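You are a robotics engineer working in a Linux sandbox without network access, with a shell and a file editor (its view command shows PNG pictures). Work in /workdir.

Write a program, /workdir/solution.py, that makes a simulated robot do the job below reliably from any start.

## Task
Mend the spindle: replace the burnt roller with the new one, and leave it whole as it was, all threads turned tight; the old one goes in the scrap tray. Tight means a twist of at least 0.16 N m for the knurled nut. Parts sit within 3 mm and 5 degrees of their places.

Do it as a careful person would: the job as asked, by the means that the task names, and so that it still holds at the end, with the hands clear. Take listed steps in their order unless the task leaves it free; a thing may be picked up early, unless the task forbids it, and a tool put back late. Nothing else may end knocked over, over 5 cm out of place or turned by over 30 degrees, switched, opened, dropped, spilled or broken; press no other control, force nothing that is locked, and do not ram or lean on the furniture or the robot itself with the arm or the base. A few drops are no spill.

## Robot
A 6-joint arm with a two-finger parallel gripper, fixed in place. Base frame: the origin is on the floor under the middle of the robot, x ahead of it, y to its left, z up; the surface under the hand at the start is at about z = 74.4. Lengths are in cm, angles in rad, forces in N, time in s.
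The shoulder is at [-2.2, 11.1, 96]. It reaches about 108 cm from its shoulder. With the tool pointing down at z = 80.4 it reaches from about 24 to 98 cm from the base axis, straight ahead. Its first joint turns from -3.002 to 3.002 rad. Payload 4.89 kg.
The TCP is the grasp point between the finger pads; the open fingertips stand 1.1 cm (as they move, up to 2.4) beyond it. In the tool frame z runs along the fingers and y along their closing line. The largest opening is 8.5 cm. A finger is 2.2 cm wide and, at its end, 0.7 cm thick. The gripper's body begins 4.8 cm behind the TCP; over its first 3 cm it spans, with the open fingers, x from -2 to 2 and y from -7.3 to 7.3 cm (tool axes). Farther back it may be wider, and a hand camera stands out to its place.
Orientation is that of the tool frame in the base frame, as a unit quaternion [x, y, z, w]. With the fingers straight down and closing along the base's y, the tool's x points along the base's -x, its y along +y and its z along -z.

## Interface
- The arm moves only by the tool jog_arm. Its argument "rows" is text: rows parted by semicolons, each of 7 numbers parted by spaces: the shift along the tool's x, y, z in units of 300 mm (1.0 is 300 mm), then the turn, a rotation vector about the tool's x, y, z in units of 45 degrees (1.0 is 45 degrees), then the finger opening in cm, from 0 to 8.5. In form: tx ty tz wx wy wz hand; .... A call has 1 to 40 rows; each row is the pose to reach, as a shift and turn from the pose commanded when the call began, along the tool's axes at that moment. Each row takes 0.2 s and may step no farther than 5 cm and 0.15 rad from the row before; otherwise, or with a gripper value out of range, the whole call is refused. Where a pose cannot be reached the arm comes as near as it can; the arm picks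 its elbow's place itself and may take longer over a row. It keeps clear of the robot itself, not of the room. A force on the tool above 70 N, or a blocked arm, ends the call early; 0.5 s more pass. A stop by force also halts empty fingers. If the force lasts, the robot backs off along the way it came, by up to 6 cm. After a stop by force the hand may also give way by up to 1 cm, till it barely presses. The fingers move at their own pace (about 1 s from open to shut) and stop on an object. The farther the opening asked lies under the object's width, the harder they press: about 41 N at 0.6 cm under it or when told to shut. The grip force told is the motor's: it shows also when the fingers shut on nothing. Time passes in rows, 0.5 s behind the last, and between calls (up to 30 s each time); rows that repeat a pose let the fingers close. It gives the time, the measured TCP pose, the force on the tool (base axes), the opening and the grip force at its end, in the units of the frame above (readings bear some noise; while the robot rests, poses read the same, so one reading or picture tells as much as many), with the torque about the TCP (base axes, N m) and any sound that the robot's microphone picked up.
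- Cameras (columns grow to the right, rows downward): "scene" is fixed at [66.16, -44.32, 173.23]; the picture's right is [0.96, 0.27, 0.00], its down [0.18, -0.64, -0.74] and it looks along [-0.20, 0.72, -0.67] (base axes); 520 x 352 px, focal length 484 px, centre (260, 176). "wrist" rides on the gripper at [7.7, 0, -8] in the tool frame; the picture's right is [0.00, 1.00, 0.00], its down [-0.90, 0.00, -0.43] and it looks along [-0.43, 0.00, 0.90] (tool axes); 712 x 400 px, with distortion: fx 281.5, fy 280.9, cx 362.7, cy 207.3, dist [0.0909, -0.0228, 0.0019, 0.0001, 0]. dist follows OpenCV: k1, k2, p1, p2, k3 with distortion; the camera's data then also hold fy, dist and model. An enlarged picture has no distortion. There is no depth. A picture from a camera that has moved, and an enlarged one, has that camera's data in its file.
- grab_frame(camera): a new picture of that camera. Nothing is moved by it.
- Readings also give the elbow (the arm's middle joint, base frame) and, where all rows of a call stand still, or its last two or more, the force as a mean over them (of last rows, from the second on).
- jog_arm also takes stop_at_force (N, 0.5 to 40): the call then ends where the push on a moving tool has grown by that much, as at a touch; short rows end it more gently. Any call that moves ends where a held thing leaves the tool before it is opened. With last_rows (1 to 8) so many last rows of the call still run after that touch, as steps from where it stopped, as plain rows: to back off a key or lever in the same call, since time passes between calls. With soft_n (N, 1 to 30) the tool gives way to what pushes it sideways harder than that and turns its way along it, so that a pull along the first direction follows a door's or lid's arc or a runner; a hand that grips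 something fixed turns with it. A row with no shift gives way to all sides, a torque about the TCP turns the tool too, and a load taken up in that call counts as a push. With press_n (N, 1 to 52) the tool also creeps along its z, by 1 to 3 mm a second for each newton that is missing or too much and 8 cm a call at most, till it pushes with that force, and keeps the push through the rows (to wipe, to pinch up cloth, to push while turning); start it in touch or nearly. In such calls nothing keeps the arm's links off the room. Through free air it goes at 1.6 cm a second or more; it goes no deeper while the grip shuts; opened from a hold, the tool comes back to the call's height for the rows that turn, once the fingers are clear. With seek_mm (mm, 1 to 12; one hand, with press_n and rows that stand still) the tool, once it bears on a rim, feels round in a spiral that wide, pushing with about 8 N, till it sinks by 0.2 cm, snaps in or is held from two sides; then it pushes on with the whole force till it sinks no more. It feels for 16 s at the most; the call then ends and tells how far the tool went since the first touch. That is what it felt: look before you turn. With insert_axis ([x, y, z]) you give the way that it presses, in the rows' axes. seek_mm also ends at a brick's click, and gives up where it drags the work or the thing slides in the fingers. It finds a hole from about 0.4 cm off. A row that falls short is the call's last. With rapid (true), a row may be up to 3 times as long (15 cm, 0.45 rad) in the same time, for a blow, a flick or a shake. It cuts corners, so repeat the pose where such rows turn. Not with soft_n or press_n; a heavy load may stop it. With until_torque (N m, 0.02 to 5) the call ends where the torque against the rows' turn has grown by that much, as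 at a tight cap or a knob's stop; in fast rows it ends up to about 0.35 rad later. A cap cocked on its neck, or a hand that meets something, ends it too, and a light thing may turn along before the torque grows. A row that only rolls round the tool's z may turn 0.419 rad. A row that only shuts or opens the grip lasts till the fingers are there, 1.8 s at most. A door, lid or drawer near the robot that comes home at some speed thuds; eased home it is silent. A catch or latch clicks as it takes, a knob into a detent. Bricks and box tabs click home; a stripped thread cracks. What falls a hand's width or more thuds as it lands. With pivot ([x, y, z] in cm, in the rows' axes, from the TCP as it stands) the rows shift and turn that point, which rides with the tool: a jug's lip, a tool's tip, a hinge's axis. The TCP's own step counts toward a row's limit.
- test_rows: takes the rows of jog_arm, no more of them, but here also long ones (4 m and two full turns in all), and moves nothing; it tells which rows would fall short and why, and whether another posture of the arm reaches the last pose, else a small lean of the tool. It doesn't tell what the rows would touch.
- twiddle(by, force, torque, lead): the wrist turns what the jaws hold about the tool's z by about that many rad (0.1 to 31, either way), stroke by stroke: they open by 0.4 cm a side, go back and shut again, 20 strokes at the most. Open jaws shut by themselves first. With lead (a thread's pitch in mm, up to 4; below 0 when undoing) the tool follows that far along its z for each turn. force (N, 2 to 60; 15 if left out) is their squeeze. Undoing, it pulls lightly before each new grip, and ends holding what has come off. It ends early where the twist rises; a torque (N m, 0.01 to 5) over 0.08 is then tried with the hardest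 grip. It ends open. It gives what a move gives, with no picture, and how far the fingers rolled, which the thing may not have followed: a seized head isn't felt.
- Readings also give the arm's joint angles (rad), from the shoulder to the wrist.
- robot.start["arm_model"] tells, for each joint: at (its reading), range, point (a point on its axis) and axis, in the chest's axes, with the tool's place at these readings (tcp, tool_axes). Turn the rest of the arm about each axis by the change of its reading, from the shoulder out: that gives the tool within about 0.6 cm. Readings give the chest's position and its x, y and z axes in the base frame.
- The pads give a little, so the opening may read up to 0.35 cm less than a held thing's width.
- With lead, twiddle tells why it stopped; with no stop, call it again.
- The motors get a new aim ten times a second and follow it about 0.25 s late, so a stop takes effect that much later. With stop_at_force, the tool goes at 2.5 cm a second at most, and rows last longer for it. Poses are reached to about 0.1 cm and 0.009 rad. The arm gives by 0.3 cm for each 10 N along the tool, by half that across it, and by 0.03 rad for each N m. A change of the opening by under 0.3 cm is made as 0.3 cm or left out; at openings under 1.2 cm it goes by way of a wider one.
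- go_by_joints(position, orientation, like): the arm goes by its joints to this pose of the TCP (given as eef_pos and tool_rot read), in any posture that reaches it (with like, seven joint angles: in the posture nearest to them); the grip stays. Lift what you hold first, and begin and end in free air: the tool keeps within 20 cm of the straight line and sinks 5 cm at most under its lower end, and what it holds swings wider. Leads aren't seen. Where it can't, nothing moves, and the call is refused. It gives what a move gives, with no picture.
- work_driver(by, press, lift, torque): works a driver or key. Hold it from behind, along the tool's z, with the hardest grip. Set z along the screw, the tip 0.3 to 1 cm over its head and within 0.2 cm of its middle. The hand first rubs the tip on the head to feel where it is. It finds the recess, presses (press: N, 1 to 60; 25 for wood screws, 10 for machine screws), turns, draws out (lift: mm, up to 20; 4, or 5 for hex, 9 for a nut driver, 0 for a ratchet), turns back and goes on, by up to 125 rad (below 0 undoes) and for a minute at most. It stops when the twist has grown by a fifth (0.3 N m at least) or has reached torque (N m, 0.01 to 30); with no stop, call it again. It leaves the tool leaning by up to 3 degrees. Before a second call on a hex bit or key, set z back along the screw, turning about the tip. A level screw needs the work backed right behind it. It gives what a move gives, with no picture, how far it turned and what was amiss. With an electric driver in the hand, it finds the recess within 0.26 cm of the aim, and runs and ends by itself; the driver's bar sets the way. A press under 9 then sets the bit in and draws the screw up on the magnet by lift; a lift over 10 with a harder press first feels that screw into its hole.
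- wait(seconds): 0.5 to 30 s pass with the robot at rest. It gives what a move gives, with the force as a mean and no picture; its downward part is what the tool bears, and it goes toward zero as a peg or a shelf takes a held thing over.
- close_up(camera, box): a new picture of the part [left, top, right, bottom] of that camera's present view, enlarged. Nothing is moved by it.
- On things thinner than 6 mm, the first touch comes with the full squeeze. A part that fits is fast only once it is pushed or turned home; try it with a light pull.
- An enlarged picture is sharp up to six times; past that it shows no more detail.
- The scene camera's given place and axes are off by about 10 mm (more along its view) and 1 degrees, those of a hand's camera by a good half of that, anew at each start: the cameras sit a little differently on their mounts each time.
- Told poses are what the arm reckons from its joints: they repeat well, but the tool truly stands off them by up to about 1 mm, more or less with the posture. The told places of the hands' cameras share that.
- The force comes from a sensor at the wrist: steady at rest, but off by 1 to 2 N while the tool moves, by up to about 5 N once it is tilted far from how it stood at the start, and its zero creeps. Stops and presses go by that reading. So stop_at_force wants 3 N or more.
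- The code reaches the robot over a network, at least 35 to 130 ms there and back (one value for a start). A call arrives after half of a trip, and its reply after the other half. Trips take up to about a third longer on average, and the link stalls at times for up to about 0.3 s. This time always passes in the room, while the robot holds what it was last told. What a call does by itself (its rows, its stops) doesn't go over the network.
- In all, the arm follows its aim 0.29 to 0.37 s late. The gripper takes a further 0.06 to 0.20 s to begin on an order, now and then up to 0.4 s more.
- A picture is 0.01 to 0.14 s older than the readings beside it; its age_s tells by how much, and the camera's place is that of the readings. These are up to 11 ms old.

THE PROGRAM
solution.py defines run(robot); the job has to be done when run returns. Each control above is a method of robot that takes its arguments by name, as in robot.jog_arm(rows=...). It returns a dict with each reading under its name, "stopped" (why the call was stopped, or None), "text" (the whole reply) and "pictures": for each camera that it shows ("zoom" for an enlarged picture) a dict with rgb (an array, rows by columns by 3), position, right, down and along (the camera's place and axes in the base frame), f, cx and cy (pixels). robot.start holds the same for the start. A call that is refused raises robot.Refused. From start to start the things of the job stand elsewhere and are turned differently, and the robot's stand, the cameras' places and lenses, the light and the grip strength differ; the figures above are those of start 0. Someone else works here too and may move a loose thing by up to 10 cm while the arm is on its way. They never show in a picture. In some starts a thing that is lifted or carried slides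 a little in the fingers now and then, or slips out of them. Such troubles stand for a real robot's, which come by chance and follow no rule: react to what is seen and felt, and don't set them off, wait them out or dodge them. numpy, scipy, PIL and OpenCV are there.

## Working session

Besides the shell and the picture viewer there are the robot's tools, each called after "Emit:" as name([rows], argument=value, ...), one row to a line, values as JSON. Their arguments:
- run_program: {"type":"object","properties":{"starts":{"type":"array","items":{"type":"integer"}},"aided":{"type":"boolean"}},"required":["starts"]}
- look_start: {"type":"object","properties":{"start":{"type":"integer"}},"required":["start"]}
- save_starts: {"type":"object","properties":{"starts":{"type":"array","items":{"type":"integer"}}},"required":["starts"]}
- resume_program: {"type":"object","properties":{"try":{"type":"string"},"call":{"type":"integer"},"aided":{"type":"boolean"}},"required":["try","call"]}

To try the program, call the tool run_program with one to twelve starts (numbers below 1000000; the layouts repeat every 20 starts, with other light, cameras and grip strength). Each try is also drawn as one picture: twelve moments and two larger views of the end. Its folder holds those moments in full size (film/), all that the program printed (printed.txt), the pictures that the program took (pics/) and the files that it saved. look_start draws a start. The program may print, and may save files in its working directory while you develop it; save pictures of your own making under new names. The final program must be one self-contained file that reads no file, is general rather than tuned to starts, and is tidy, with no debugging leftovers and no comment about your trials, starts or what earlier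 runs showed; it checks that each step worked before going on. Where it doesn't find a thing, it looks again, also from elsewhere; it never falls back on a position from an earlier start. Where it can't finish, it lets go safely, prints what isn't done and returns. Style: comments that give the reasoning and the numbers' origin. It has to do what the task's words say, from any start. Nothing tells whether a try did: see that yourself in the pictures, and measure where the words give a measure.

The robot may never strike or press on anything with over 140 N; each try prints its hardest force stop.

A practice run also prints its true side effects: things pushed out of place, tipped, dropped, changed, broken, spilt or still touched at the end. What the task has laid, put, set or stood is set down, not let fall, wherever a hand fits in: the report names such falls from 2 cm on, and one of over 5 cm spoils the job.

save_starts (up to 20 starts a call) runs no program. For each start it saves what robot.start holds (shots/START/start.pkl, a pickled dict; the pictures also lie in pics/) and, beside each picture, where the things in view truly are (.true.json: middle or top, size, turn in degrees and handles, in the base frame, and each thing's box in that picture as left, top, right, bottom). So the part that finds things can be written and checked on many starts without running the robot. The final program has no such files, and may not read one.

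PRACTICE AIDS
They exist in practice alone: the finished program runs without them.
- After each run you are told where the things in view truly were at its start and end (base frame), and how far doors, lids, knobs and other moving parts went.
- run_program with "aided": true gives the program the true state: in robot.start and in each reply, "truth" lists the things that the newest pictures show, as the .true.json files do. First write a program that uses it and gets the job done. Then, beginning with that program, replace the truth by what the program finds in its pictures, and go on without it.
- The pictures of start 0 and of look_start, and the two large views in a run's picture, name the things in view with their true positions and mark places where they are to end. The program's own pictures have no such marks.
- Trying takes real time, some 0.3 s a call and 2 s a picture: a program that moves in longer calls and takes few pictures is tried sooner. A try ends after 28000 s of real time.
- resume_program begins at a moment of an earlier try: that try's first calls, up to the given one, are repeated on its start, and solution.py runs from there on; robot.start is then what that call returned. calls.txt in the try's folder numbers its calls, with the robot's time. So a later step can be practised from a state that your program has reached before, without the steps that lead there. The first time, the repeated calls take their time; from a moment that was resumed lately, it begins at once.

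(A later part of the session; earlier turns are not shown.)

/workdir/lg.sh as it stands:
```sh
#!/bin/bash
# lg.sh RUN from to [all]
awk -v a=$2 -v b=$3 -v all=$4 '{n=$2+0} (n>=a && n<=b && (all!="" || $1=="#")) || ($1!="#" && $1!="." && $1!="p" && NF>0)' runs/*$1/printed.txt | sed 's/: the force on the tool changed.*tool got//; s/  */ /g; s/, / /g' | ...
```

Emit:
run_program(starts=[125,126], aided=true)

```text
start 125: the program ran to its end; ended at 1250 s after 913 calls; force stops 0; side effects: taper nut on the floor; picture: runs/014_start125/film.png
truly, at the start (base frame, cm): new roller middle [53.4, 44.5, 76.3], turned -124.0 degrees; guide flange middle [59.6, 31.9, 83.5], turned -49.0 degrees; brass spacer middle [59.6, 31.9, 85.1], turned -49.0 degrees; toothed pulley middle [59.6, 31.9, 86.7], turned -49.0 degrees; knurled nut middle [59.6, 31.9, 88.5], turned -158.0 degrees; burnt roller middle [59.6, 31.9, 81.3], turned -49.0 degrees; scrap tray top [73.6, 14.0, 75.2], turned -65.0 degrees; scrap tray middle [73.6, 14.0, 76.4], turned -65.0 degrees; leaflet middle [76.0, 47.7, 88.1], turned -48.0 degrees
truly, at the end (base frame, cm): new roller middle [50.3, 17.1, 76.3], turned -137.0 degrees; guide flange middle [40.9, 6.6, 75.7], turned -164.0 degrees; brass spacer middle [13.9, 35.8, 75.9], turned 174.0 degrees; toothed pulley middle [67.4, 11.0, 76.7], turned -67.0 degrees; knurled nut middle [-43.1, 70.0, 1.8], turned -156.0 degrees; burnt roller middle [59.6, 31.9, 81.3], turned -50.0 degrees; scrap tray top [73.8, 14.0, 75.2], turned -65.0 degrees; scrap tray middle [73.8, 14.0, 76.4], turned -65.0 degrees
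                                                                                                                                                                                                                                                                                                                                                                                                                                                                                                                                                                                                                                                                                                                                                                                                                                                                                                                                                                                                                                                                                                                                                                                                                                                     
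SUMMARY calls 913 t 1249.6 todo 5 twist 0 scatter 0.050 search8:new@46 after_drop:new@240 [0,13cm] search9:new@243 ok0 after_drop:knurl@268 [180,109cm] search68:knurl@271 search8:knurl@339 no-grip:knurl@353 search17:knurl@355 no-grip:knurl@378 FAIL@380 the arm was stopped: stopped in row 3: the held thing left the tool; the commanded pose is now the measured one after_drop:tooth@399 [0,27cm] search18:tooth@402 ok0 after_drop:brass@436 [0,13cm] search10:brass@439 ok0 after_drop:guide@465 [0,31cm] search18:guide@468 ok0 after_drop:new@502 [90,20cm] search10:new@505 search8:new@515 search11:new@542 ok1 after_drop:tooth@569 [90,22cm] search10:tooth@572 search8:tooth@582 no-grip:tooth@596 search11:tooth@598 no-grip:tooth@615 search11:tooth@617 no-grip:tooth@634 search11:tooth@636 no-grip:tooth@653 search11:tooth@655 no-grip:tooth@672 search11:tooth@674 no-grip:tooth@691 FAIL@693 the toothed pulley can't be picked up after_drop:brass@712 [90,46cm] search22:brass@715 search8:brass@737 no-grip:brass@751 search17:brass@752 no-grip:brass@774 search10:brass@776 no-grip:brass@791 search10:brass@793 no-grip:brass@808 search10:brass@810 no-grip:brass@826 search23:brass@827 no-grip:brass@855 FAIL@857 the brass spacer can't be picked up after_drop:guide@874 [0,31cm] search35:guide@877 ok0

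start 126: the program ran to its end; ended at 286 s after 196 calls; force stops 0; side effects: taper nut on the floor; picture: runs/014_start126/film.png
truly, at the start (base frame, cm): new roller middle [41.7, 52.7, 75.9], turned -45.0 degrees; guide flange middle [56.8, 53.8, 83.0], turned -35.0 degrees; toothed pulley middle [56.8, 53.8, 86.2], turned -35.0 degrees; knurled nut middle [56.8, 53.8, 87.9], turned -35.0 degrees; burnt roller middle [56.8, 53.8, 80.9], turned -35.0 degrees; scrap tray top [71.0, 35.6, 74.9], turned -2.0 degrees
truly, at the end (base frame, cm): new roller middle [41.7, 52.7, 75.9], turned -45.0 degrees; guide flange middle [56.8, 53.8, 83.0], turned -35.0 degrees; toothed pulley middle [56.8, 53.8, 86.2], turned -35.0 degrees; burnt roller middle [56.8, 53.8, 80.9], turned -35.0 degrees; leaflet middle [73.4, 76.4, 87.8], turned -21.0 degrees; scrap tray middle [71.0, 35.6, 75.9], turned -2.0 degrees; belt carton middle [117.9, 53.8, 78.6], turned -30.0 degrees
                                                                                                                                                                                                                                                                                                                                                                                                                                                                                                                                                                                                                                                                                                                                                                                                                                                                                                                                                                                                                                                                                                                                                                                                                                                                                                                                                                                                                                 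                                                                                                                                                                                                                                                                                                                                                                                                                                                                                                                                                                                                                                                                                                                                                                                                                                                                                                                                                                                                                              
SUMMARY calls 196 t 285.7 todo 5 twist 0 scatter 0.020 after_drop:knurl@119 search32:knurl@126 no-grip:knurl@167 search12:knurl@171
```

```bash
cd /workdir; for s in 125 126; do ./lg.sh 014_start$s 0 9999 | grep -e 'fit_pose' -e 'inspect ->' -e FAIL -e 'approach ->' -e 'after_drop (' | tail -n +5 | sed 's/inspect -> .*TRUE/TRUE/' ; done
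```

```text
# 180 approach -> Hold(0.75 0.00 0.00 2.20 True)
# 208 approach -> Hold(0.75 0.00 0.00 2.80 True)
# 231 approach -> Hold(0.70 0.44 0.44 5.01 True)
# 240 after_drop (new roller)
# 252 fit_pose (0.96 [57.18 18.94 77.65] [0. 0. 1.])
# 252 TRUE [57.2 19.0 76.3] [74.9 77.7] 0
# 258 approach -> Hold(0.79 0.00 0.00 3.33 True)
# 268 after_drop (knurled nut)
# 281 fit_pose (0.31 [60.37 26.13 76.87] [ 0.75 0.66 -0.01])
# 287 fit_pose (0.28 [55.1 37.22 76.11] [ 0.67 -0.75 -0.03])
# 293 fit_pose (0.28 [58.01 38.3 77.47] [-0.65 0.65 0.4 ])
# 299 fit_pose (0.33 [57.25 19.03 77.19] [-0.59 -0.61 0.53])
# 307 fit_pose (0.47 [58.69 30.32 77.15] [0.71 0.63 0.3 ])
# 313 fit_pose (0.36 [57.63 38.08 77.56] [-0.66 0.68 0.32])
# 319 fit_pose (0.29 [59.56 31.39 78.08] [0.32 0.95 0.05])
# 325 fit_pose (0.34 [57.66 19.24 78.22] [ 0.28 -0.5 0.82])
# 333 fit_pose (0.23 [64.48 26.69 76.18] [0.5 0.86 0.1 ])
# 339 fit_pose (0.51 [57.18 28.4 78.18] [0.68 0.61 0.4 ])
# 339 TRUE [-43.1 70.0 1.8] [0.9 2.7] 180
# 347 fit_pose (0.54 [57.24 28.75 77.41] [0.7 0.64 0.3 ])
# 347 TRUE [-43.1 70.0 1.8] [0.9 2.7] 180
# 352 approach -> Hold(0.74 -0.75 1.10 3.33 True)
# 366 fit_pose (0.46 [57.79 31.18 77.46] [0.72 0.62 0.3 ])
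# 372 fit_pose (0.50 [58.41 30.7 76.91] [0.71 0.63 0.31])
# 372 TRUE [-43.1 70.0 1.8] [0.9 2.7] 180
# 377 approach -> Hold(0.72 -0.75 1.10 3.33 True)
# FAIL the arm was stopped: stopped in row 3: the held thing left the tool; the commanded pose is now the measured one
# 389 approach -> Hold(0.72 0.00 0.00 3.85 True)
# 399 after_drop (toothed pulley)
# 412 fit_pose (0.33 [59.46 38.16 78.42] [0.68 0.62 0.4 ])
# 420 fit_pose (0.80 [35.29 19.84 76.59] [-0.03 -0. 1. ])
# 420 TRUE [35.3 19.9 75.7] [74.9 76.5] 0
# 426 approach -> Hold(0.76 0.00 0.00 2.20 True)
# 436 after_drop (brass spacer)
# 449 fit_pose (0.90 [48.39 26.03 76.49] [-0.02 -0.03 1. ])
# 449 TRUE [48.4 26.0 75.7] [74.9 76.5] 0
# 455 approach -> Hold(0.76 0.00 0.00 2.80 True)
# 465 after_drop (guide flange)
# 478 fit_pose (0.33 [80.07 7.87 76.79] [ 0.4 -0.91 -0.11])
# 486 fit_pose (0.80 [69.9 2.64 76.49] [-0.01 0.01 1. ])
# 486 TRUE [69.9 2.6 75.7] [74.9 76.5] 0
# 492 approach -> Hold(0.45 0.44 0.44 5.01 True)
# 502 after_drop (new roller)
# 515 fit_pose (0.88 [56.32 13.36 77.35] [0.28 0.96 0.01])
# 515 TRUE [55.9 12.0 77.4] [74.6 80.2] 90
# 523 fit_pose (0.89 [56.28 13.4 77.36] [0.28 0.96 0.01])
# 523 TRUE [55.9 12.0 77.4] [74.6 80.2] 90
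# 527 approach -> Hold(1.29 0.00 1.10 5.01 True)
# 553 fit_pose (0.97 [50.32 17.1 77.72] [-0.01 0. 1. ])
# 553 TRUE [50.3 17.1 76.3] [74.9 77.7] 0
# 559 approach -> Hold(0.77 0.00 0.00 3.85 True)
# 569 after_drop (toothed pulley)
# 582 fit_pose (0.63 [66.64 10.59 76.73] [-0.91 -0.41 0. ])
# 582 TRUE [67.3 10.9 76.7] [74.0 79.4] 90
# 590 fit_pose (0.66 [66.62 10.59 76.85] [-0.91 -0.41 0. ])
# 590 TRUE [67.3 10.9 76.7] [74.0 79.4] 90
# 595 approach -> Hold(0.42 -0.44 1.10 3.85 True)
# 609 fit_pose (0.67 [66.59 10.6 76.86] [-0.92 -0.4 0.01])
# 609 TRUE [67.3 10.9 76.7] [74.0 79.4] 90
# 614 approach -> Hold(0.41 -0.44 1.10 3.85 True)
# 628 fit_pose (0.64 [66.61 10.6 76.86] [-0.92 -0.4 0.01])
# 628 TRUE [67.3 10.9 76.7] [74.0 79.4] 90
# 633 approach -> Hold(0.41 -0.44 1.10 3.85 True)
# 647 fit_pose (0.64 [68.08 11.25 76.86] [ 0.91 0.41 -0.01])
# 647 TRUE [67.3 10.9 76.7] [74.0 79.4] 90
# 652 approach -> Hold(0.42 -0.44 1.10 3.85 True)
# 666 fit_pose (0.65 [68.1 11.26 76.77] [ 0.92 0.4 -0.02])
# 666 TRUE [67.3 10.9 76.7] [74.0 79.4] 90
# 671 approach -> Hold(0.41 -0.44 1.10 3.85 True)
# 685 fit_pose (0.64 [66.62 10.6 76.86] [-0.92 -0.4 0.01])
# 685 TRUE [67.3 10.9 76.7] [74.0 79.4] 90
# 690 approach -> Hold(0.41 -0.44 1.10 3.85 True)
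# FAIL the toothed pulley can't be picked up
# 702 approach -> Hold(0.75 0.00 0.00 2.20 True)
# 712 after_drop (brass spacer)
# 725 fit_pose (0.39 [81.79 11.41 77.52] [0.91 0.37 0.19])
# 731 fit_pose (0.44 [76.79 21.6 78.34] [0.79 0.38 0.48])
# 737 fit_pose (0.51 [67.56 17.33 77.79] [0.9 0.44 0.07])
# 737 TRUE [13.9 35.8 75.9] [74.4 77.3] 90
# 745 fit_pose (0.60 [66.59 11.46 76.91] [-0.88 -0.43 -0.21])
# 745 TRUE [13.9 35.8 75.9] [74.4 77.3] 90
# 750 approach -> Hold(0.45 -0.44 1.10 2.20 True)
# 763 fit_pose (0.38 [71.74 6.96 77.91] [0.9 0.42 0.1 ])
# 769 fit_pose (0.52 [67.57 17.34 77.76] [0.9 0.42 0.13])
# 769 TRUE [13.9 35.8 75.9] [74.4 77.3] 90
# 773 approach -> Hold(0.44 0.00 1.10 2.20 True)
# 786 fit_pose (0.52 [67.58 17.32 77.82] [0.9 0.42 0.13])
# 786 TRUE [13.9 35.8 75.9] [74.4 77.3] 90
# 790 approach -> Hold(0.44 0.00 1.10 2.20 True)
# 803 fit_pose (0.52 [67.56 17.35 77.75] [0.9 0.42 0.14])
# 803 TRUE [13.9 35.8 75.9] [74.4 77.3] 90
# 807 approach -> Hold(0.43 0.00 1.10 2.20 True)
# 820 fit_pose (0.60 [66.6 11.5 76.81] [-0.88 -0.43 -0.2 ])
# 820 TRUE [13.9 35.8 75.9] [74.4 77.3] 90
# 825 approach -> Hold(0.45 -0.75 1.02 2.20 True)
# 838 fit_pose (0.48 [70.79 6.44 77.41] [-0.92 -0.39 -0.07])
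# 844 fit_pose (0.42 [81.45 11.36 78.32] [0.82 0.37 0.43])
# 850 fit_pose (0.52 [67.57 17.32 77.78] [0.9 0.41 0.14])
# 850 TRUE [13.9 35.8 75.9] [74.4 77.3] 90
# 854 approach -> Hold(0.42 0.00 1.10 2.20 True)
# FAIL the brass spacer can't be picked up
# 865 approach -> Hold(1.08 0.00 0.00 2.80 True)
# 874 after_drop (guide flange)
# 886 fit_pose (0.31 [77.91 9.54 80.27] [-0.41 0.91 0.11])
# 898 fit_pose (0.35 [67.67 20.39 78.04] [-0.42 0.91 -0.02])
# 904 fit_pose (0.25 [61.27 28.6 82.54] [-0.59 0.68 0.43])
# 912 fit_pose (0.78 [40.94 6.59 76.53] [ 0.01 -0.01 1. ])
# 912 TRUE [40.9 6.6 75.7] [74.9 76.5] 0
# 150 fit_pose (0.02 [41.48 67.93 76.09] [0.06 1. 0.04])
# 158 fit_pose (0.58 [86.38 60.79 77.09] [0.35 0.85 0.38])
# 158 TRUE [-221.8 -1136.0 2.2] [-0.1 4.4] 90
# 166 approach -> Hold(1.18 -0.75 -0.75 3.26 False)
# 183 fit_pose (0.69 [116.24 60.93 76.67] [ 0.29 -0.96 0.02])
# 183 TRUE [-221.8 -1136.0 2.2] [-0.1 4.4] 90
```

```bash
cd /workdir && ls && cat src/a_head.py src/b_arm.py
```

```text
build.sh
cal009.pkl
dev.py
dev_drop.py
e1.py
e2.py
e3.py
e4.py
e5.py
e6.py
e7.py
ed.py
final.py
lg.sh
lib0.py
lib1.py
mont.py
pics
pr.sh
runs
shots
solution.py
src
start0
t1.py
t2.py
t3.py
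t4.py
t5.py
t6.py
v
vis0.py
"""Mend the roller spindle: swap the burnt roller for the new one.

Plan: find the spindle, calibrate the hand camera on the bore of its nut, undo the nut,
set the parts down on the bench one by one, lay the burnt roller in the scrap tray, build
the stack up again on the new roller and tighten the nut by the wrist's torque reading.
Sideways places come from the hand camera, heights from touch, and each step is checked
by one of the two. Lengths are in cm, angles in rad, forces in N, torques in N m.
"""
from contextlib import suppress
from dataclasses import dataclass, replace
from functools import cached_property

import cv2
import numpy as np
from scipy.ndimage import gaussian_filter, map_coordinates, maximum_filter, uniform_filter1d
from scipy.optimize import least_squares
from scipy.spatial.transform import Rotation

UP = np.array([0.0, 0.0, 1.0])

# From the robot's description.
BENCH_GUESS = 74.4      # about 1 cm off; replaced by a touch before it matters
PALM = 4.8              # the gripper's body begins this far behind the TCP
PAD_HALF = 1.1          # half a finger's width
WIDEST = 8.5
SQUEEZE = 0.8           # the jaws press with all their force from 0.6 under a thing's width on
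WRIST_REACH = 2.85      # the last joint turns to 3.05 either way; 0.2 stays in hand

# The spindle at full size. All of it comes some percent larger or smaller, except the
# 10 mm shaft, its M8 thread and the bores that fit them. The scale is gauged by touch.
PLATE = (5.0, 6.4, 1.2)     # half depth, half width, top
LUGS = (1.2, 8.5, 0.7)
HOUSING = (3.4, 3.4, 4.5)
SEAT_RADIUS = 2.8           # the fixed flange under the roller
SHAFT_RADIUS = 0.5
PITCH = 0.125               # M8 coarse
# The leaflet is an A3 board (42 x 29.7) whose top is 26.5 high, so it leans back by 27 degrees.
BOARD_WIDTH, BOARD_TOP, BOARD_DEPTH, BOARD_LEAN = 42.0, 26.5, 19.3, np.radians(27)
TRAY_RIM, TRAY_FLOOR = 3.0, 0.35

# TCP heights over the bench. A part hangs 3 under the TCP and may slide 1 more, so at CARRY
# it clears the 14 cm shaft. At SURVEY the fingertips clear the leaflet.
CARRY, LOOK, SURVEY = 20.0, 26.0, 33.0

TOUCH = 4.0             # twice what the force reading is off by while the tool moves
TIGHT = 0.25            # the 0.16 asked for, and half as much again for the reading's noise and drift
TRIES = 6               # for any one step


@dataclass(frozen=True)
class Part:
    """A ring of the stack, as it stands on the shaft."""
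    name: str
    colour: str
    foot: float             # over the bench
    height: float
    radius: float           # of the top face, which is also where the fingers hold it
    bore: float = 0.585
    bush: float = 0.0       # radius of a bearing bush that shows in both faces
    disc: float = 0.0       # radius of a wider disc that makes up the lowest quarter
    lean: float = 0.0       # of the hand that holds it on the shaft

    def scaled(self, scale):
        lengths = ('foot', 'height', 'radius', 'bush', 'disc')
        return replace(self, **{key: getattr(self, key) * scale for key in lengths})

    @property
    def widest(self):
        return max(self.radius, self.disc)

    @property
    def drums(self):
        """Its cylinders, each as (radius, start, end), counted down from the top face."""
        if self.disc:
            return [(self.radius, 0.0, 0.75 * self.height), (self.disc, 0.75 * self.height, self.height)]
        return [(self.radius, 0.0, self.height)]

    def drop(self, axis):
        """How far its lowest point lies under the middle of its top face, when that faces along axis."""
        upness = np.clip(axis[..., 2], -1, 1)
        return np.max([depth * upness + radius * np.sqrt(1 - upness ** 2)
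                       for radius, *depths in self.drums for depth in depths], 0)


# An upright hand would meet the shaft's end with its palm before the fingers had a fair hold of a
# roller. At 25 degrees the shaft passes 3.2 beside the palm's middle, and the palm ends at 2.
PARTS = (
    Part('knurled nut', 'metal', 12.6, 1.8, 1.66, bore=0.49),
    Part('toothed pulley', 'black', 11.0, 1.6, 1.92),
    Part('brass spacer', 'brass', 9.4, 1.6, 1.1),
    Part('guide flange', 'metal', 7.8, 1.6, 1.4, disc=2.7),
    Part('burnt roller', 'brown', 5.0, 2.8, 2.5, bush=1.1, lean=0.44),
    Part('new roller', 'red', 5.0, 2.8, 2.5, bush=1.1, lean=0.44),
)
NUT, BURNT = PARTS[0].name, PARTS[4].name

# Ranges of (lightness, red over green, green over blue), see View.colours.
COLOURS = {
    'metal': ((-0.7, 3.0), (-0.2, 0.2), (-0.2, 0.25)),
    'black': ((-3.0, -0.15), (-0.2, 0.2), (-0.2, 0.25)),
    'brass': ((-3.0, 3.0), (-0.1, 0.5), (0.25, 3.0)),
    'brown': ((-3.0, 0.4), (0.15, 0.55), (-0.1, 0.5)),
    'red': ((-3.0, 3.0), (0.55, 3.0), (-0.3, 0.9)),
}
GRAIN = 0.04            # a slope of View.tone, from cell to cell, that the cameras' grain stays under


class Unfinished(Exception):
    """A step can't be done."""


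class Dropped(Exception):
    """The part has left the fingers."""


def at(place, z):
    return np.array([place[0], place[1], z], float)


def heading(yaw):
    return np.array([np.cos(yaw), np.sin(yaw), 0.0])


def nearest_angle(angle, to):
    return to + (angle - to + np.pi) % (2 * np.pi) - np.pi


def unit(vectors):
    return vectors / (np.linalg.norm(vectors, axis=-1, keepdims=True) + 1e-12)


def apart(a, b):
    """Distance as seen from above."""
    return np.linalg.norm(np.asarray(a)[..., :2] - np.asarray(b)[..., :2], axis=-1)


def level_grid(centre, half, step):
    """A level square of points round centre: rows run along y, columns along x."""
    ticks = np.arange(-round(half / step), round(half / step) + 1) * step
    x, y = np.meshgrid(ticks, ticks)
    return centre + np.stack([x, y, np.zeros_like(x)], -1)


def rectangle(centre, yaw, half_length, half_width, count=1):
    """Points along a level rectangle's outline, count to a side."""
    signs = np.array([(1, 1), (-1, 1), (-1, -1), (1, -1)])
    corners = centre + signs @ np.array([half_length * heading(yaw), half_width * heading(yaw + np.pi / 2)])
    return np.linspace(corners, np.roll(corners, -1, 0), count, endpoint=False).reshape(-1, 3)


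def within(place, centre, yaw, half_length, half_width):
    along, across, _ = abs(Rotation.from_euler('z', -yaw).apply(place - centre))
    return along < half_length and across < half_width


def circle(count):
    angles = np.arange(count) * 2 * np.pi / count
    return np.stack([np.cos(angles), np.sin(angles), np.zeros(count)], -1)


# ---------------------------------------------------------------------------- the arm

def fingertip(opening):
    """How far the tips stand beyond the TCP. They swing on 5.7 cm links: 1.1 open, 2.4 shut."""
    def reach(width):
        return np.sqrt(5.7 ** 2 - (width / 2 - 0.5) ** 2)
    return 1.1 + 1.3 * (reach(opening) - reach(WIDEST)) / (5.7 - reach(WIDEST))


def attitude(yaw, lean=0.0):
    """Fingers down, the hand camera looking toward heading(yaw). A lean above 0 raises the camera's side."""
    return Rotation.from_euler('ZY', [yaw, np.pi + lean])


def room_for_hand(points, floor, place, turn, opening):
    """The least distance of the hand and wrist, at this pose, from the points and from the floor
    (which the pads may touch). Below 0 they clash."""
    tip, jaw = fingertip(opening), opening / 2
    boxes = np.array([
        [(-PAD_HALF, -jaw - 0.8, tip - 1.5), (PAD_HALF, jaw + 0.8, tip)],       # tips
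        [(-PAD_HALF, -jaw - 1.5, tip - 4), (PAD_HALF, jaw + 1.5, tip - 1.5)],   # pads
        [(-2.0, -jaw - 3.1, -7.8), (2.0, jaw + 3.1, tip - 4)],                  # finger links
        [(-2.0, -6.4, -7.8), (2.0, 6.4, -PALM)],                                # knuckles
        [(-5.0, -6.4, -24.0), (5.0, 6.4, -7.8)],                                # body
        [(0.0, -2.5, -12.5), (9.7, 2.5, -7.1)],                                 # camera, which is tilted
        [(0.0, -2.5, -12.5), (11.2, 2.5, -9.3)],
    ])
    local = turn.inv().apply(points - place)[:, None]
    outside = np.maximum(boxes[:, 0] - local, local - boxes[:, 1])
    from_boxes = np.linalg.norm(np.maximum(outside, 0), axis=-1) + np.minimum(outside.max(-1), 0)
    boxes_high = place[2] + (boxes[2:] * turn.inv().apply(UP)).min(1).sum(1)
    # The wrist's joints as balls. By the arm's model the last lies 24.2 up the tool, the next 10 toward
    # the robot, and the forearm ends 12.7 to the right of that. The arm's plane passes 9.9 off the base.
    last = place - turn.apply([0, 0, 24.2])
    bearing = np.arctan2(last[1], last[0]) - np.arcsin(min(9.9 / apart(last, UP), 1))
    left = heading(bearing + np.pi / 2)
    middle = last + 10 * unit(np.cross(left, turn.apply(UP)))
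    balls = np.array([last, middle, middle - 12.7 * left, middle - 12.7 * left - 11 * heading(bearing) + 4 * UP])
    from_balls = np.r_[np.linalg.norm(points[:, None] - balls, axis=-1).min(0), balls[:, 2] - floor] - 7.0
    return min(from_boxes.min(), boxes_high.min() - floor, from_balls.min())


class Arm:
    """Moves in base coordinates, on top of jog_arm's rows, which count from the commanded pose."""

    def __init__(self, robot):
        self.robot = robot
        self.opening, self.lean, self.holding = WIDEST, 0.0, False
        self.read(robot.start)
        self.aim_here()

    def read(self, reply):
        self.place = np.array(reply['eef_pos'], float)
        self.turn = Rotation.from_quat(reply['tool_rot'])
        self.twist = reply['wrist_torque'][2]
        self.width = reply['grip_width']
        self.joints = reply['joint angles']

    def aim_here(self):
        """The robot doesn't tell its commanded pose, so that is reckoned along from here."""
        self.aim, self.aim_turn = self.place, self.turn
        side = self.turn.apply([0, 1, 0])
        # The yaw isn't wrapped, so that it also tells how far the wrist is wound up.
        self.yaw = nearest_angle(np.arctan2(-side[0], side[1]), self.joints[0] - self.joints[-1])

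    def trim(self):
        """In free air, draws the reckoning toward the reading. Only part way: friction scatters that by 0.05."""
        self.aim = self.aim + 0.4 * (self.place - self.aim)
        self.aim_turn = self.aim_turn * Rotation.from_rotvec(0.2 * (self.aim_turn.inv() * self.turn).as_rotvec())

    def rows(self, shift, turn, count=1, rest=0):
        """A shift and a turn (tool axes) spread evenly over so many rows, and then some that stand still."""
        shares = np.minimum(np.arange(1, count + rest + 1) / count, 1)
        whole = np.r_[np.divide(shift, 30), np.divide(turn, np.pi / 4)]
        return ';'.join(' '.join(f'{value:.6f}' for value in (*whole * share, self.opening)) for share in shares)

    def way_to(self, place, yaw, lean):
        back = self.aim_turn.inv()
        return back.apply(place - self.aim), (back * attitude(yaw, lean)).as_rotvec()

    def reaches(self, place, yaw, lean):
        text = self.robot.test_rows(rows=self.rows(*self.way_to(place, yaw, lean)))['text']
        return 'fall short' not in text

    def jog(self, shift, turn, count, rest=0, **options):
        """Runs such rows. Returns why they were stopped, or None."""
        reply = self.robot.jog_arm(rows=self.rows(shift, turn, count, rest), **options)
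        self.read(reply)
        stopped, way = reply['stopped'], self.aim_turn.apply(shift)
        if 'out of reach' in reply['text']:
            self.aim_here()
        elif not stopped:
            self.aim, self.aim_turn = self.aim + way, self.aim_turn * Rotation.from_rotvec(turn)
        elif "row's line" in stopped:
            self.aim = self.aim + unit(way) * ((self.place - self.aim) @ unit(way))
        else:
            self.aim_here()
        # A held part keeps the jaws SQUEEZE wider than asked, less what the pads give.
        if self.holding and (self.width < self.opening + 0.2 or 'left the tool' in (stopped or '')):
            self.holding = False
            raise Dropped()
        return stopped

    def move(self, place, yaw=None, lean=None, step=4.0, rest=0, guard=None):
        """Goes straight to a pose, step cm a row. With guard, it stops at that push and returns True."""
        yaw = self.yaw if yaw is None else yaw
        lean = self.lean if lean is None else lean
        length = np.linalg.norm(place - self.aim)
        if length > 36 * step or abs(yaw - self.yaw) > 2.0:     # too much for one call's 40 rows
            return (self.move((self.aim + place) / 2, (self.yaw + yaw) / 2, (self.lean + lean) / 2, step, 0, guard)
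                    or self.move(place, yaw, lean, step, rest, guard))
        self.yaw, self.lean = yaw, lean
        shift, turn = self.way_to(place, yaw, lean)
        count = 1 + int(max(length / step, np.linalg.norm(turn) / 0.14))
        stopped = self.jog(shift, turn, count, rest, **({'stop_at_force': guard} if guard else {}))
        if stopped and not guard:
            raise Unfinished(f'the arm was stopped: {stopped}')
        return bool(stopped)

    def rise(self, by, **how):
        return self.move(self.aim + by * UP, **how)

    def spin(self, by, pitch=0.0, rate=0.4, **options):
        """Rolls the upright hand, anticlockwise from above, along a right-hand thread of that pitch."""
        self.yaw += by
        return self.jog([0, 0, -pitch * by / (2 * np.pi)], [0, 0, -by], 1 + int(abs(by) / rate), **options)

    def open(self, opening):
        self.holding = False
        if min(opening, WIDEST) != self.opening:
            self.opening = min(opening, WIDEST)
            self.jog(np.zeros(3), np.zeros(3), 1)

    def close_on(self, width):
        """Grips, and tells whether the jaws met something of about that width."""
        self.opening = width - SQUEEZE
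        self.jog(np.zeros(3), np.zeros(3), 2)
        self.holding = abs(self.width - width) < 0.4
        return self.holding
```

```bash
cd /workdir && cat src/c_vision.py
```

```text
# ---------------------------------------------------------------------------- pictures

class View:
    """A picture with its camera's place. fix shifts and turns that camera along its own axes."""

    def __init__(self, picture, fix=np.zeros(6)):
        self.picture = picture
        told = np.array([picture['right'], picture['down'], picture['along']], float)
        self.eye = picture['position'] + fix[:3] @ told
        self.axes = Rotation.from_rotvec(fix[3:]).as_matrix().T @ told
        self.focal = np.array([picture['f'], picture.get('fy', picture['f'])])
        self.middle = np.array([picture['cx'], picture['cy']]) - 0.5    # arrays count from a pixel's middle
        self.size = np.array(picture['rgb'].shape[1::-1])

    def project(self, points):
        local = (points - self.eye) @ self.axes.T
        x, y = (local[..., i] / np.maximum(local[..., 2], 0.1) for i in (0, 1))
        if self.picture.get('dist') is not None:
            k1, k2, p1, p2, k3 = self.picture['dist']
            r2 = np.minimum(x * x + y * y, 3.0)     # past the picture's corners the polynomial folds back
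            gain = 1 + r2 * (k1 + r2 * (k2 + r2 * k3))
            x, y = (x * gain + 2 * p1 * x * y + p2 * (r2 + 2 * x * x),
                    y * gain + 2 * p2 * x * y + p1 * (r2 + 2 * y * y))
        return np.stack([x, y], -1) * self.focal + self.middle

    def hit(self, pixels, z):
        """Where the rays of an undistorted picture's pixels meet the height z."""
        rays = np.c_[(np.atleast_2d(pixels) - self.middle) / self.focal, np.ones(len(np.atleast_2d(pixels)))]
        return self.slide(self.eye + rays @ self.axes, z)

    def slide(self, points, z):
        """The points, moved along their lines of sight to the height z."""
        rays = points - self.eye
        return self.eye + rays * (z - self.eye[2]) / rays[..., 2:]

    def shows(self, points):
        pixels = self.project(points)
        return ((pixels >= 0) & (pixels <= self.size - 1)).all(-1)

    def flatten(self, image, grid):
        """The image as seen from straight above, for whatever lies at the grid's height."""
        middle = grid[len(grid) // 2, len(grid) // 2]
        pixels_a_cell = self.focal[0] * apart(grid[0, 0], grid[0, 1]) / np.linalg.norm(middle - self.eye)
        image = cv2.GaussianBlur(image, (0, 0), max(0.7, 0.5 * pixels_a_cell))
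        return cv2.remap(image, self.project(grid).astype(np.float32), None, cv2.INTER_LINEAR,
                         borderMode=cv2.BORDER_REPLICATE)

    @cached_property
    def tone(self):
        """The square root makes the grain about equally strong in dark and light places."""
        return np.sqrt(self.picture['rgb'].astype(np.float32) + 4)

    @cached_property
    def colours(self):
        """Lightness, red over green, green over blue: as logarithms, against the grey bench that fills
        most of a whole picture. That takes out the exposure and the colour cast."""
        logs = np.log(self.picture['rgb'].astype(np.float32) + 8)
        maps = np.dstack([logs.mean(-1), logs[..., 0] - logs[..., 1], logs[..., 1] - logs[..., 2]])
        return maps - np.median(maps[::4, ::4], axis=(0, 1))

    def edges(self, grid):
        """Edge normals as complex numbers with doubled angles, so that it's all one which side is the
        lighter. Their length nears 1 at any crisp edge, however faint: metal may be as grey as the bench."""
        flat = cv2.GaussianBlur(self.flatten(self.tone, grid), (0, 0), 0.6)
        slope = (cv2.Sobel(flat, -1, 1, 0) + 1j * cv2.Sobel(flat, -1, 0, 1)) / 8
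        steep = np.linalg.norm(slope, axis=-1)
        crisp = np.maximum(steep - cv2.GaussianBlur(steep, (0, 0), 1.5), 0)    # soft shadows drop out
        return np.exp(1j * np.angle((slope ** 2).sum(-1))) * crisp ** 2 / (crisp ** 2 + GRAIN ** 2) * self.shows(grid)


def peaks(scores, floor, gap, most):
    """Indices of the highest local peaks over floor."""
    found = np.argwhere((scores > floor) & (scores == maximum_filter(scores, gap)))
    return sorted(map(tuple, found), key=lambda index: -scores[index])[:most]


def circle_match(edges, radius):
    """For each cell, the share of a circle round it (radius in cells) that has an edge along it."""
    ticks = np.arange(-int(radius) - 2, int(radius) + 3)
    offsets = ticks + 1j * ticks[:, None]
    band = np.maximum(0, 1 - abs(abs(offsets) - radius))
    kernel = band * np.exp(2j * np.angle(offsets)) / band.sum()
    return sum(cv2.filter2D(np.float32(half(edges)), -1, half(kernel).copy(), borderType=cv2.BORDER_CONSTANT)
               for half in (np.real, np.imag))


def outline_match(view, part, around, reach, step):
    """How well an upright part fits the picture, for each place of its top face within reach of around."""
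    grid = level_grid(around, reach + part.widest + 2 * step, step)
    edges = view.edges(grid)
    scores = [circle_match(edges, radius / step) for radius in (part.bore, part.radius, part.bush) if radius]
    if part.disc:
        scores.append(circle_match(view.edges(grid - 0.75 * part.height * UP), part.disc / step))
    # All the parts have a bore, so that alone mustn't count for much: hence a product.
    scores = np.maximum(scores, 0)
    return grid, np.sqrt(scores[0] * scores[1:].mean(0)) * (apart(grid, around) <= reach)


def coloured_like(part, colours):
    low, high = np.transpose(COLOURS[part.colour])
    return ((colours > low) & (colours < high)).all(-1)


def has_colour(view, part, points, share):
    columns, rows = np.clip(view.project(points).round().astype(int), 0, view.size - 1).T
    return coloured_like(part, view.colours[rows, columns]).mean() > share


def spot_upright(view, part, around, reach):
    """Likely places of an upright part's top face in a whole picture, as (score, place)."""
    grid, scores = outline_match(view, part, around, reach, 0.12)
    outer, depth, _ = part.drums[-1]
    inner = part.radius if part.disc else max(part.bush, part.bore)
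    face = circle(24) * np.linspace(inner + 0.2, outer - 0.2, 3)[:, None, None] - depth * UP
    return [(scores[index], grid[index]) for index in peaks(scores, 0.5, 15, 12)
            if has_colour(view, part, grid[index] + face, 0.7)]


def contour(part, tops, axes, eye):
    """Short strokes along the edges of a part that show from eye, for many poses at once:
    their starts and their ends, each as poses x strokes x 3."""
    tops, axes = tops[:, None], axes[:, None]
    sight = unit(eye - tops)
    facing = (axes * sight).sum(-1, keepdims=True)
    side = unit(np.cross(axes, sight))
    angles = np.linspace(0, 2 * np.pi, 33)[:, None]
    spokes = np.cos(angles) * side + np.sin(angles) * np.cross(side, axes)      # the first half is toward the eye
    lines = [tops - np.where(facing > 0, 0, part.height) * axes + radius * spokes
             for radius in (part.bore, part.bush) if radius]
    for radius, start, end in part.drums:
        near, far = (tops - np.where(facing > 0, *ends) * axes for ends in ((start, end), (end, start)))
        flank = near + np.linspace(0, 1, 6)[:, None] * (far - near)
        hidden = (radius < part.widest) & (facing < -0.5)   # a hub behind its disc shrinks to nothing
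        lines += [np.where(hidden, tops, line) for line in (near + radius * spokes, far + radius * spokes[:, :17],
                                                            flank + radius * side, flank - radius * side)]
    return (np.concatenate([line[:, :-1] for line in lines], 1), np.concatenate([line[:, 1:] for line in lines], 1))


class EdgeMap:
    """A picture's edges round a place, for matching a part that may lie any way up."""
    STEP = 0.12

    def __init__(self, view, part, around):
        self.view, self.part = view, part
        self.grid = level_grid(around, part.widest + 4, self.STEP)
        self.edges = view.edges(self.grid)

    def strokes(self, tops, axes):
        """The contour's strokes: their cells (rows, columns), and their normals weighted by their lengths."""
        starts, ends = ((self.view.slide(points, self.grid[0, 0, 2]) - self.grid[0, 0]) @ [1, 1j, 0] / self.STEP
                        for points in contour(self.part, tops, axes, self.view.eye))
        lengths, middles = abs(ends - starts), (starts + ends) / 2
        normals = -np.exp(2j * np.angle(ends - starts)) * lengths / lengths.sum(1, keepdims=True)
        return np.array([middles.imag, middles.real]), normals

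    def scores(self, tops, axes):
        cells, normals = self.strokes(tops, axes)
        return (map_coordinates(self.edges, cells, order=1) * normals.conj()).real.sum(1)

    def guesses(self, floor):
        """For axes about 15 degrees apart, the place on the floor where the part fits best: tops, axes."""
        tilts = np.radians(np.arange(0, 181 if self.part.disc else 91, 15))
        axes = np.concatenate([circle(max(1, round(24 * np.sin(tilt)))) * np.sin(tilt) + np.cos(tilt) * UP
                               for tilt in tilts])
        middle = len(self.grid) // 2
        tops = self.grid[middle, middle] + axes * self.part.height / 2
        tops[:, 2] = floor + self.part.drop(axes)
        cells, normals = self.strokes(tops, axes)
        spectrum = np.fft.fft2(self.edges, (128, 128))
        shifts = np.arange(-20, 21)     # 2.4 cm either way
        for top, (rows, columns), weights in zip(tops, cells.round().astype(int).swapaxes(0, 1) % 128, normals):
            kernel = np.zeros((128, 128), complex)
            np.add.at(kernel, (rows, columns), weights)
            match = np.fft.ifft2(spectrum * np.fft.fft2(kernel).conj()).real[np.ix_(shifts, shifts)]
            top[:2] += shifts[list(np.unravel_index(match.argmax(), match.shape)[::-1])] * self.STEP
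        return tops, axes


def spot_fallen(view, part, around, ruled_out):
    """Likely places, in a whole picture, of a part that may lie any way up; the best first."""
    step = 0.15
    grid = level_grid(around + part.height * UP, 30, step)
    near_colour = cv2.dilate(np.uint8(coloured_like(part, view.flatten(view.colours, grid))), np.ones((5, 5)))
    edges = view.edges(grid) * near_colour * (view.project(grid)[..., 1] < 0.64 * view.size[1])     # not the fingers
    # Edges of all directions close together mark a small thing; along a straight edge the two terms cancel.
    blur = 0.8 * part.widest / step
    busy = gaussian_filter(abs(edges), blur) - abs(gaussian_filter(edges, blur))
    places = [grid[index] for index in peaks(busy, 0.03, 13, 60) if not ruled_out(grid[index])]
    found = []
    for place in places[:10]:
        edge_map = EdgeMap(view, part, place)
        tops, axes = edge_map.guesses(around[2])
        scores = edge_map.scores(tops, axes)
        best = [scores.argmax()]
        middle = (tops - axes * part.height / 2)[best][0]
        body = middle + 0.8 * (contour(part, tops[best], axes[best], view.eye)[0] - middle)
        if scores.max() > 0.35 and has_colour(view, part, body, 0.35):
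            found.append((scores.max(), middle))
    return [middle for _, middle in sorted(found, key=lambda match: -match[0])]


def fit_pose(views, part, around, floor):
    """The pose that suits close-ups from several sides best: its score, the top face's middle, the axis."""
    maps = [EdgeMap(view, part, around) for view in views]

    def scores(tops, axes):
        return np.mean([edge_map.scores(tops, axes) for edge_map in maps], 0)

    # The first view leaves the height open, as the part may rest on something. The others settle it.
    tops, axes = maps[0].guesses(floor)
    lifted = np.array([views[0].slide(tops, tops[:, 2:] + lift) for lift in np.arange(0, 5, 0.3)])
    table = np.array([scores(tops, axes) for tops in lifted])
    random, fits = np.random.default_rng(0), []
    for index in np.argsort(-table.max(0))[:5]:
        top, axis = lifted[table[:, index].argmax(), index], axes[index]
        for spread in np.geomspace(0.15, 0.02, 12):
            tried = top + spread * random.normal(size=(60, 3)), unit(axis + spread * random.normal(size=(60, 3)))
            best = np.argsort(-scores(*tried))[:5]
            top, axis = tried[0][best].mean(0), unit(tried[1][best].mean(0))
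        fits.append((scores(top[None], axis[None])[0], top, axis))
    return max(fits, key=lambda fit: fit[0])


def measure_bore(view, part, around, reach):
    """The middle of a part's bore in a close-up, to about 0.01, and the pixels of its rim; or None."""
    grid, scores = outline_match(view, part, around, reach, 0.1)
    if scores.max() < 0.3:
        return None
    centre, radius, spokes = grid.reshape(-1, 3)[scores.argmax()], part.bore, circle(72)
    for span in (0.12, 0.05):   # the steepest step along each spoke, then again nearer to the fitted circle
        pixels = view.project(centre + spokes[:, None] * (radius + np.linspace(-span, span, 61))[:, None])
        tones = np.dstack([map_coordinates(plane, [pixels[..., 1], pixels[..., 0]], prefilter=False)
                           for plane in cv2.split(cv2.GaussianBlur(view.tone, (0, 0), 1.0))])
        rim = pixels[np.arange(72), np.linalg.norm(np.gradient(tones, axis=1), axis=-1).argmax(1)]
        points = view.hit(rim, around[2])
        fit = least_squares(lambda x: apart(points, x) - x[2], [*centre[:2], radius], loss='cauchy', f_scale=0.005)
        centre, radius = at(fit.x, around[2]), fit.x[2]
    on_circle = abs(fit.fun) < 0.02
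    return (centre, rim[on_circle]) if on_circle.mean() > 0.6 and abs(radius - part.bore) < 0.09 else None


def draw_spindle(view, foot, yaw, scale):
    """The whole spindle as this camera would see it, in labels: 1 bench round it, 2 dark, 3 the painted
    housing, 0 anything. Returns the drawing and its top left corner in the picture."""
    def block(size, margin=0.0):
        depth, width, top = np.multiply(size, scale)
        corners = rectangle(foot, yaw, depth + margin, width + margin)
        return np.r_[corners + (top > 2) * PLATE[2] * UP, corners + top * UP]

    def drum(part):
        rim = foot + circle(12) * part.widest * scale
        return np.r_[rim + part.foot * scale * UP, rim + (part.foot + part.height) * scale * UP]

    solids = [(1, block(PLATE, 2.0)), (0, block(LUGS)), (2, block(PLATE)), (3, block(HOUSING))]
    solids += [(2 * (part.colour == 'black'), drum(part)) for part in PARTS[4::-1]]
    outlines = [view.project(points) for _, points in solids]
    corner = np.floor(np.concatenate(outlines).min(0)).astype(int)
    drawing = np.zeros(np.ceil(np.concatenate(outlines).max(0) - corner).astype(int)[::-1] + 1, np.uint8)
    for (label, _), outline in zip(solids, outlines):
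        cv2.fillConvexPoly(drawing, cv2.convexHull(np.int32((outline - corner) * 16)), label, shift=4)
    return drawing, corner


def find_spindle(view, bench, around=None):
    """The spindle's foot and the yaw of its plate's short axis, away from the robot; or None.

    Each blue or green patch is tried as the housing. The leaflet's drawings of it fail: they
    lack the size and the perspective of the real one."""
    light, red, yellow = cv2.split(cv2.GaussianBlur(view.colours, (0, 0), 0.8))
    painted = np.clip((-red - yellow / 2 - 0.1) / 0.2, 0, 1)
    _, _, stats, middles = cv2.connectedComponentsWithStats(np.uint8(painted > 0.6))
    patches = middles[1 + np.argsort(-stats[1:, cv2.CC_STAT_AREA])[:12]]
    feet = [at(point, bench) for point in view.hit(patches, bench + 3)]
    best, found = 0.6, None
    for foot in feet:
        if not 25 < apart(foot, UP) < 100 or (around is not None and apart(foot, around) > 10):
            continue
        surround = view.flatten(light, level_grid(foot, 12, 1.0))
        dark = np.clip((np.median(surround) - light - 0.1) / 0.3, 0, 1)
        layers = [(1 - dark) * (1 - painted), dark * (1 - painted), painted]
        slack = int(5 * view.focal[0] / np.linalg.norm(foot - view.eye))    # 5 cm, in pixels
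        for yaw in np.arctan2(foot[1], foot[0]) + np.radians(np.arange(-90, 90, 5)):
            drawing, corner = draw_spindle(view, foot, yaw, 0.96)
            size = np.array(drawing.shape[::-1]) + 2 * slack
            scores = 1.0
            for label, layer in enumerate(layers, 1):
                mask = np.float32(drawing == label)
                patch = cv2.getRectSubPix(layer, size.tolist(), (corner - slack + (size - 1) / 2).tolist())
                scores = scores * cv2.matchTemplate(patch, mask / (mask.sum() + 1), cv2.TM_CCORR)
            _, score, _, shift = cv2.minMaxLoc(np.cbrt(scores))
            if score > best:
                pixel = view.project(foot) + shift - slack
                fit = least_squares(lambda x: view.project(at(x, bench)) - pixel, foot[:2])
                best, found = score, (at(fit.x, bench), yaw)
    return found


def find_board(view, foot, yaw):
    """The middle of the leaflet's lower edge and the yaw that it leans toward; or None.
    It is the nearest long straight edge behind the spindle."""
    step, lines = 0.25, []
    grid = level_grid(foot + 15 * heading(yaw), 50, step)
    edges = view.edges(grid)
    behind, along = np.arange(8, 32, step), np.arange(-45, 45, step)
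    for angle in yaw + np.radians(np.arange(-30, 30, 0.5)):
        points = foot + behind[:, None, None] * heading(angle) + along[:, None] * heading(angle + np.pi / 2)
        cells = np.float32((points - grid[0, 0])[..., :2] / step)
        fit = cv2.remap(np.float32((edges * np.exp(-2j * angle)).real), cells, None, cv2.INTER_LINEAR)
        fit = uniform_filter1d(fit, int(BOARD_WIDTH / step), axis=1, mode='constant')
        # A centimetre nearer counts as much as 3 percent more of the edge.
        merit = np.where(fit > 0.5, fit - 0.03 * behind[:, None], -np.inf)
        lines.append((merit.max(), points.reshape(-1, 3)[merit.argmax()], angle))
    merit, middle, angle = max(lines, key=lambda line: line[0])
    return (middle, angle) if np.isfinite(merit) else None


def find_tray(view, around):
    """The yellow tray's rim as (middle, yaw, half length, half width); or None."""
    step = 0.25
    grid = level_grid(around + TRAY_RIM * UP, 50, step)
    colours = view.flatten(view.colours, grid)
    yellow = (colours[..., 2] > 0.3) & (colours[..., 2] > 2 * colours[..., 1]) & view.shows(grid)
    # The opening takes off anything as narrow as the brass spacer.
    yellow = cv2.morphologyEx(np.uint8(yellow), cv2.MORPH_OPEN, cv2.getStructuringElement(cv2.MORPH_ELLIPSE, (11, 11)))
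    patches, _ = cv2.findContours(yellow, cv2.RETR_EXTERNAL, cv2.CHAIN_APPROX_SIMPLE)
    patch = max(patches, key=cv2.contourArea, default=None)
    if patch is None or cv2.contourArea(patch) * step ** 2 < 50:    # a quarter of the tray
        return None
    middle, size, angle = cv2.minAreaRect(patch)
    return grid[0, 0] + at(middle, 0) * step, np.radians(angle), size[0] * step / 2, size[1] * step / 2


def bare_bench(view, around):
    """A grid on the bench, and each point's distance from the nearest thing, edge or unseen place."""
    step = 0.25
    grid = level_grid(around, 35, step)
    colours = view.flatten(view.colours, grid)
    bare = (abs(view.edges(grid)) < 0.8) & (abs(colours) < (0.6, 0.2, 0.2)).all(-1) & view.shows(grid)
    bare &= view.project(grid)[..., 1] < view.middle[1] + 15    # the hand and its load fill the lower half
    return grid, cv2.distanceTransform(cv2.medianBlur(np.uint8(bare), 3), cv2.DIST_L2, 5) * step


class HandCamera:
    """Takes the hand camera's pictures, corrected for how it really sits on its mount."""

    def __init__(self, robot, arm):
        self.robot, self.arm = robot, arm
        self.first = View(robot.start['pictures']['wrist'])
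        self.offset = arm.turn.inv().apply(self.first.eye - arm.place)
        self.axes = arm.turn.inv().apply(self.first.axes)
        self.fix = np.zeros(6)

    def frame(self):
        return View(self.robot.grab_frame(camera='wrist')['pictures']['wrist'], self.fix)

    def close_up(self, point, radius):
        pose = dict(zip(('right', 'down', 'along'), self.arm.turn.apply(self.axes)),
                    position=self.arm.place + self.arm.turn.apply(self.offset))
        pixels = View({**self.first.picture, **pose}, self.fix).project(point + circle(12) * radius)
        box = np.r_[np.clip(pixels.min(0), 0, self.first.size - 40), np.clip(pixels.max(0), 40, self.first.size)]
        return View(self.robot.close_up(camera='wrist', box=box.astype(int).tolist())['pictures']['zoom'], self.fix)

    def calibrate(self, sightings, top):
        """Finds the mount's error that makes all sightings (picture, rim pixels) of a bore at the height
        of top agree. Returns the bore's middle and how far the worst sighting then lies from it."""
        def circles(fix):
            fits = []
            for picture, rim in sightings:
                points = View(picture, fix).hit(rim, top[2])[:, :2]
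                x, y, rest = np.linalg.lstsq(np.c_[2 * points, np.ones(len(rim))], (points ** 2).sum(1), rcond=None)[0]
                fits.append((x, y, np.sqrt(rest + x * x + y * y)))
            return np.array(fits)

        def misfit(fix):    # each term over what is to be expected of it; the mount's is from its description
            fits = circles(fix)
            return np.r_[((fits - fits.mean(0)) / (0.02, 0.02, 0.006)).ravel(), fix[:3] / 0.6, fix[3:] / 0.01]

        self.fix = least_squares(misfit, self.fix, x_scale=[1, 1, 1, 0.02, 0.02, 0.02]).x
        fits = circles(self.fix)
        return at(fits.mean(0), top[2]), apart(fits, fits.mean(0)).max()
```

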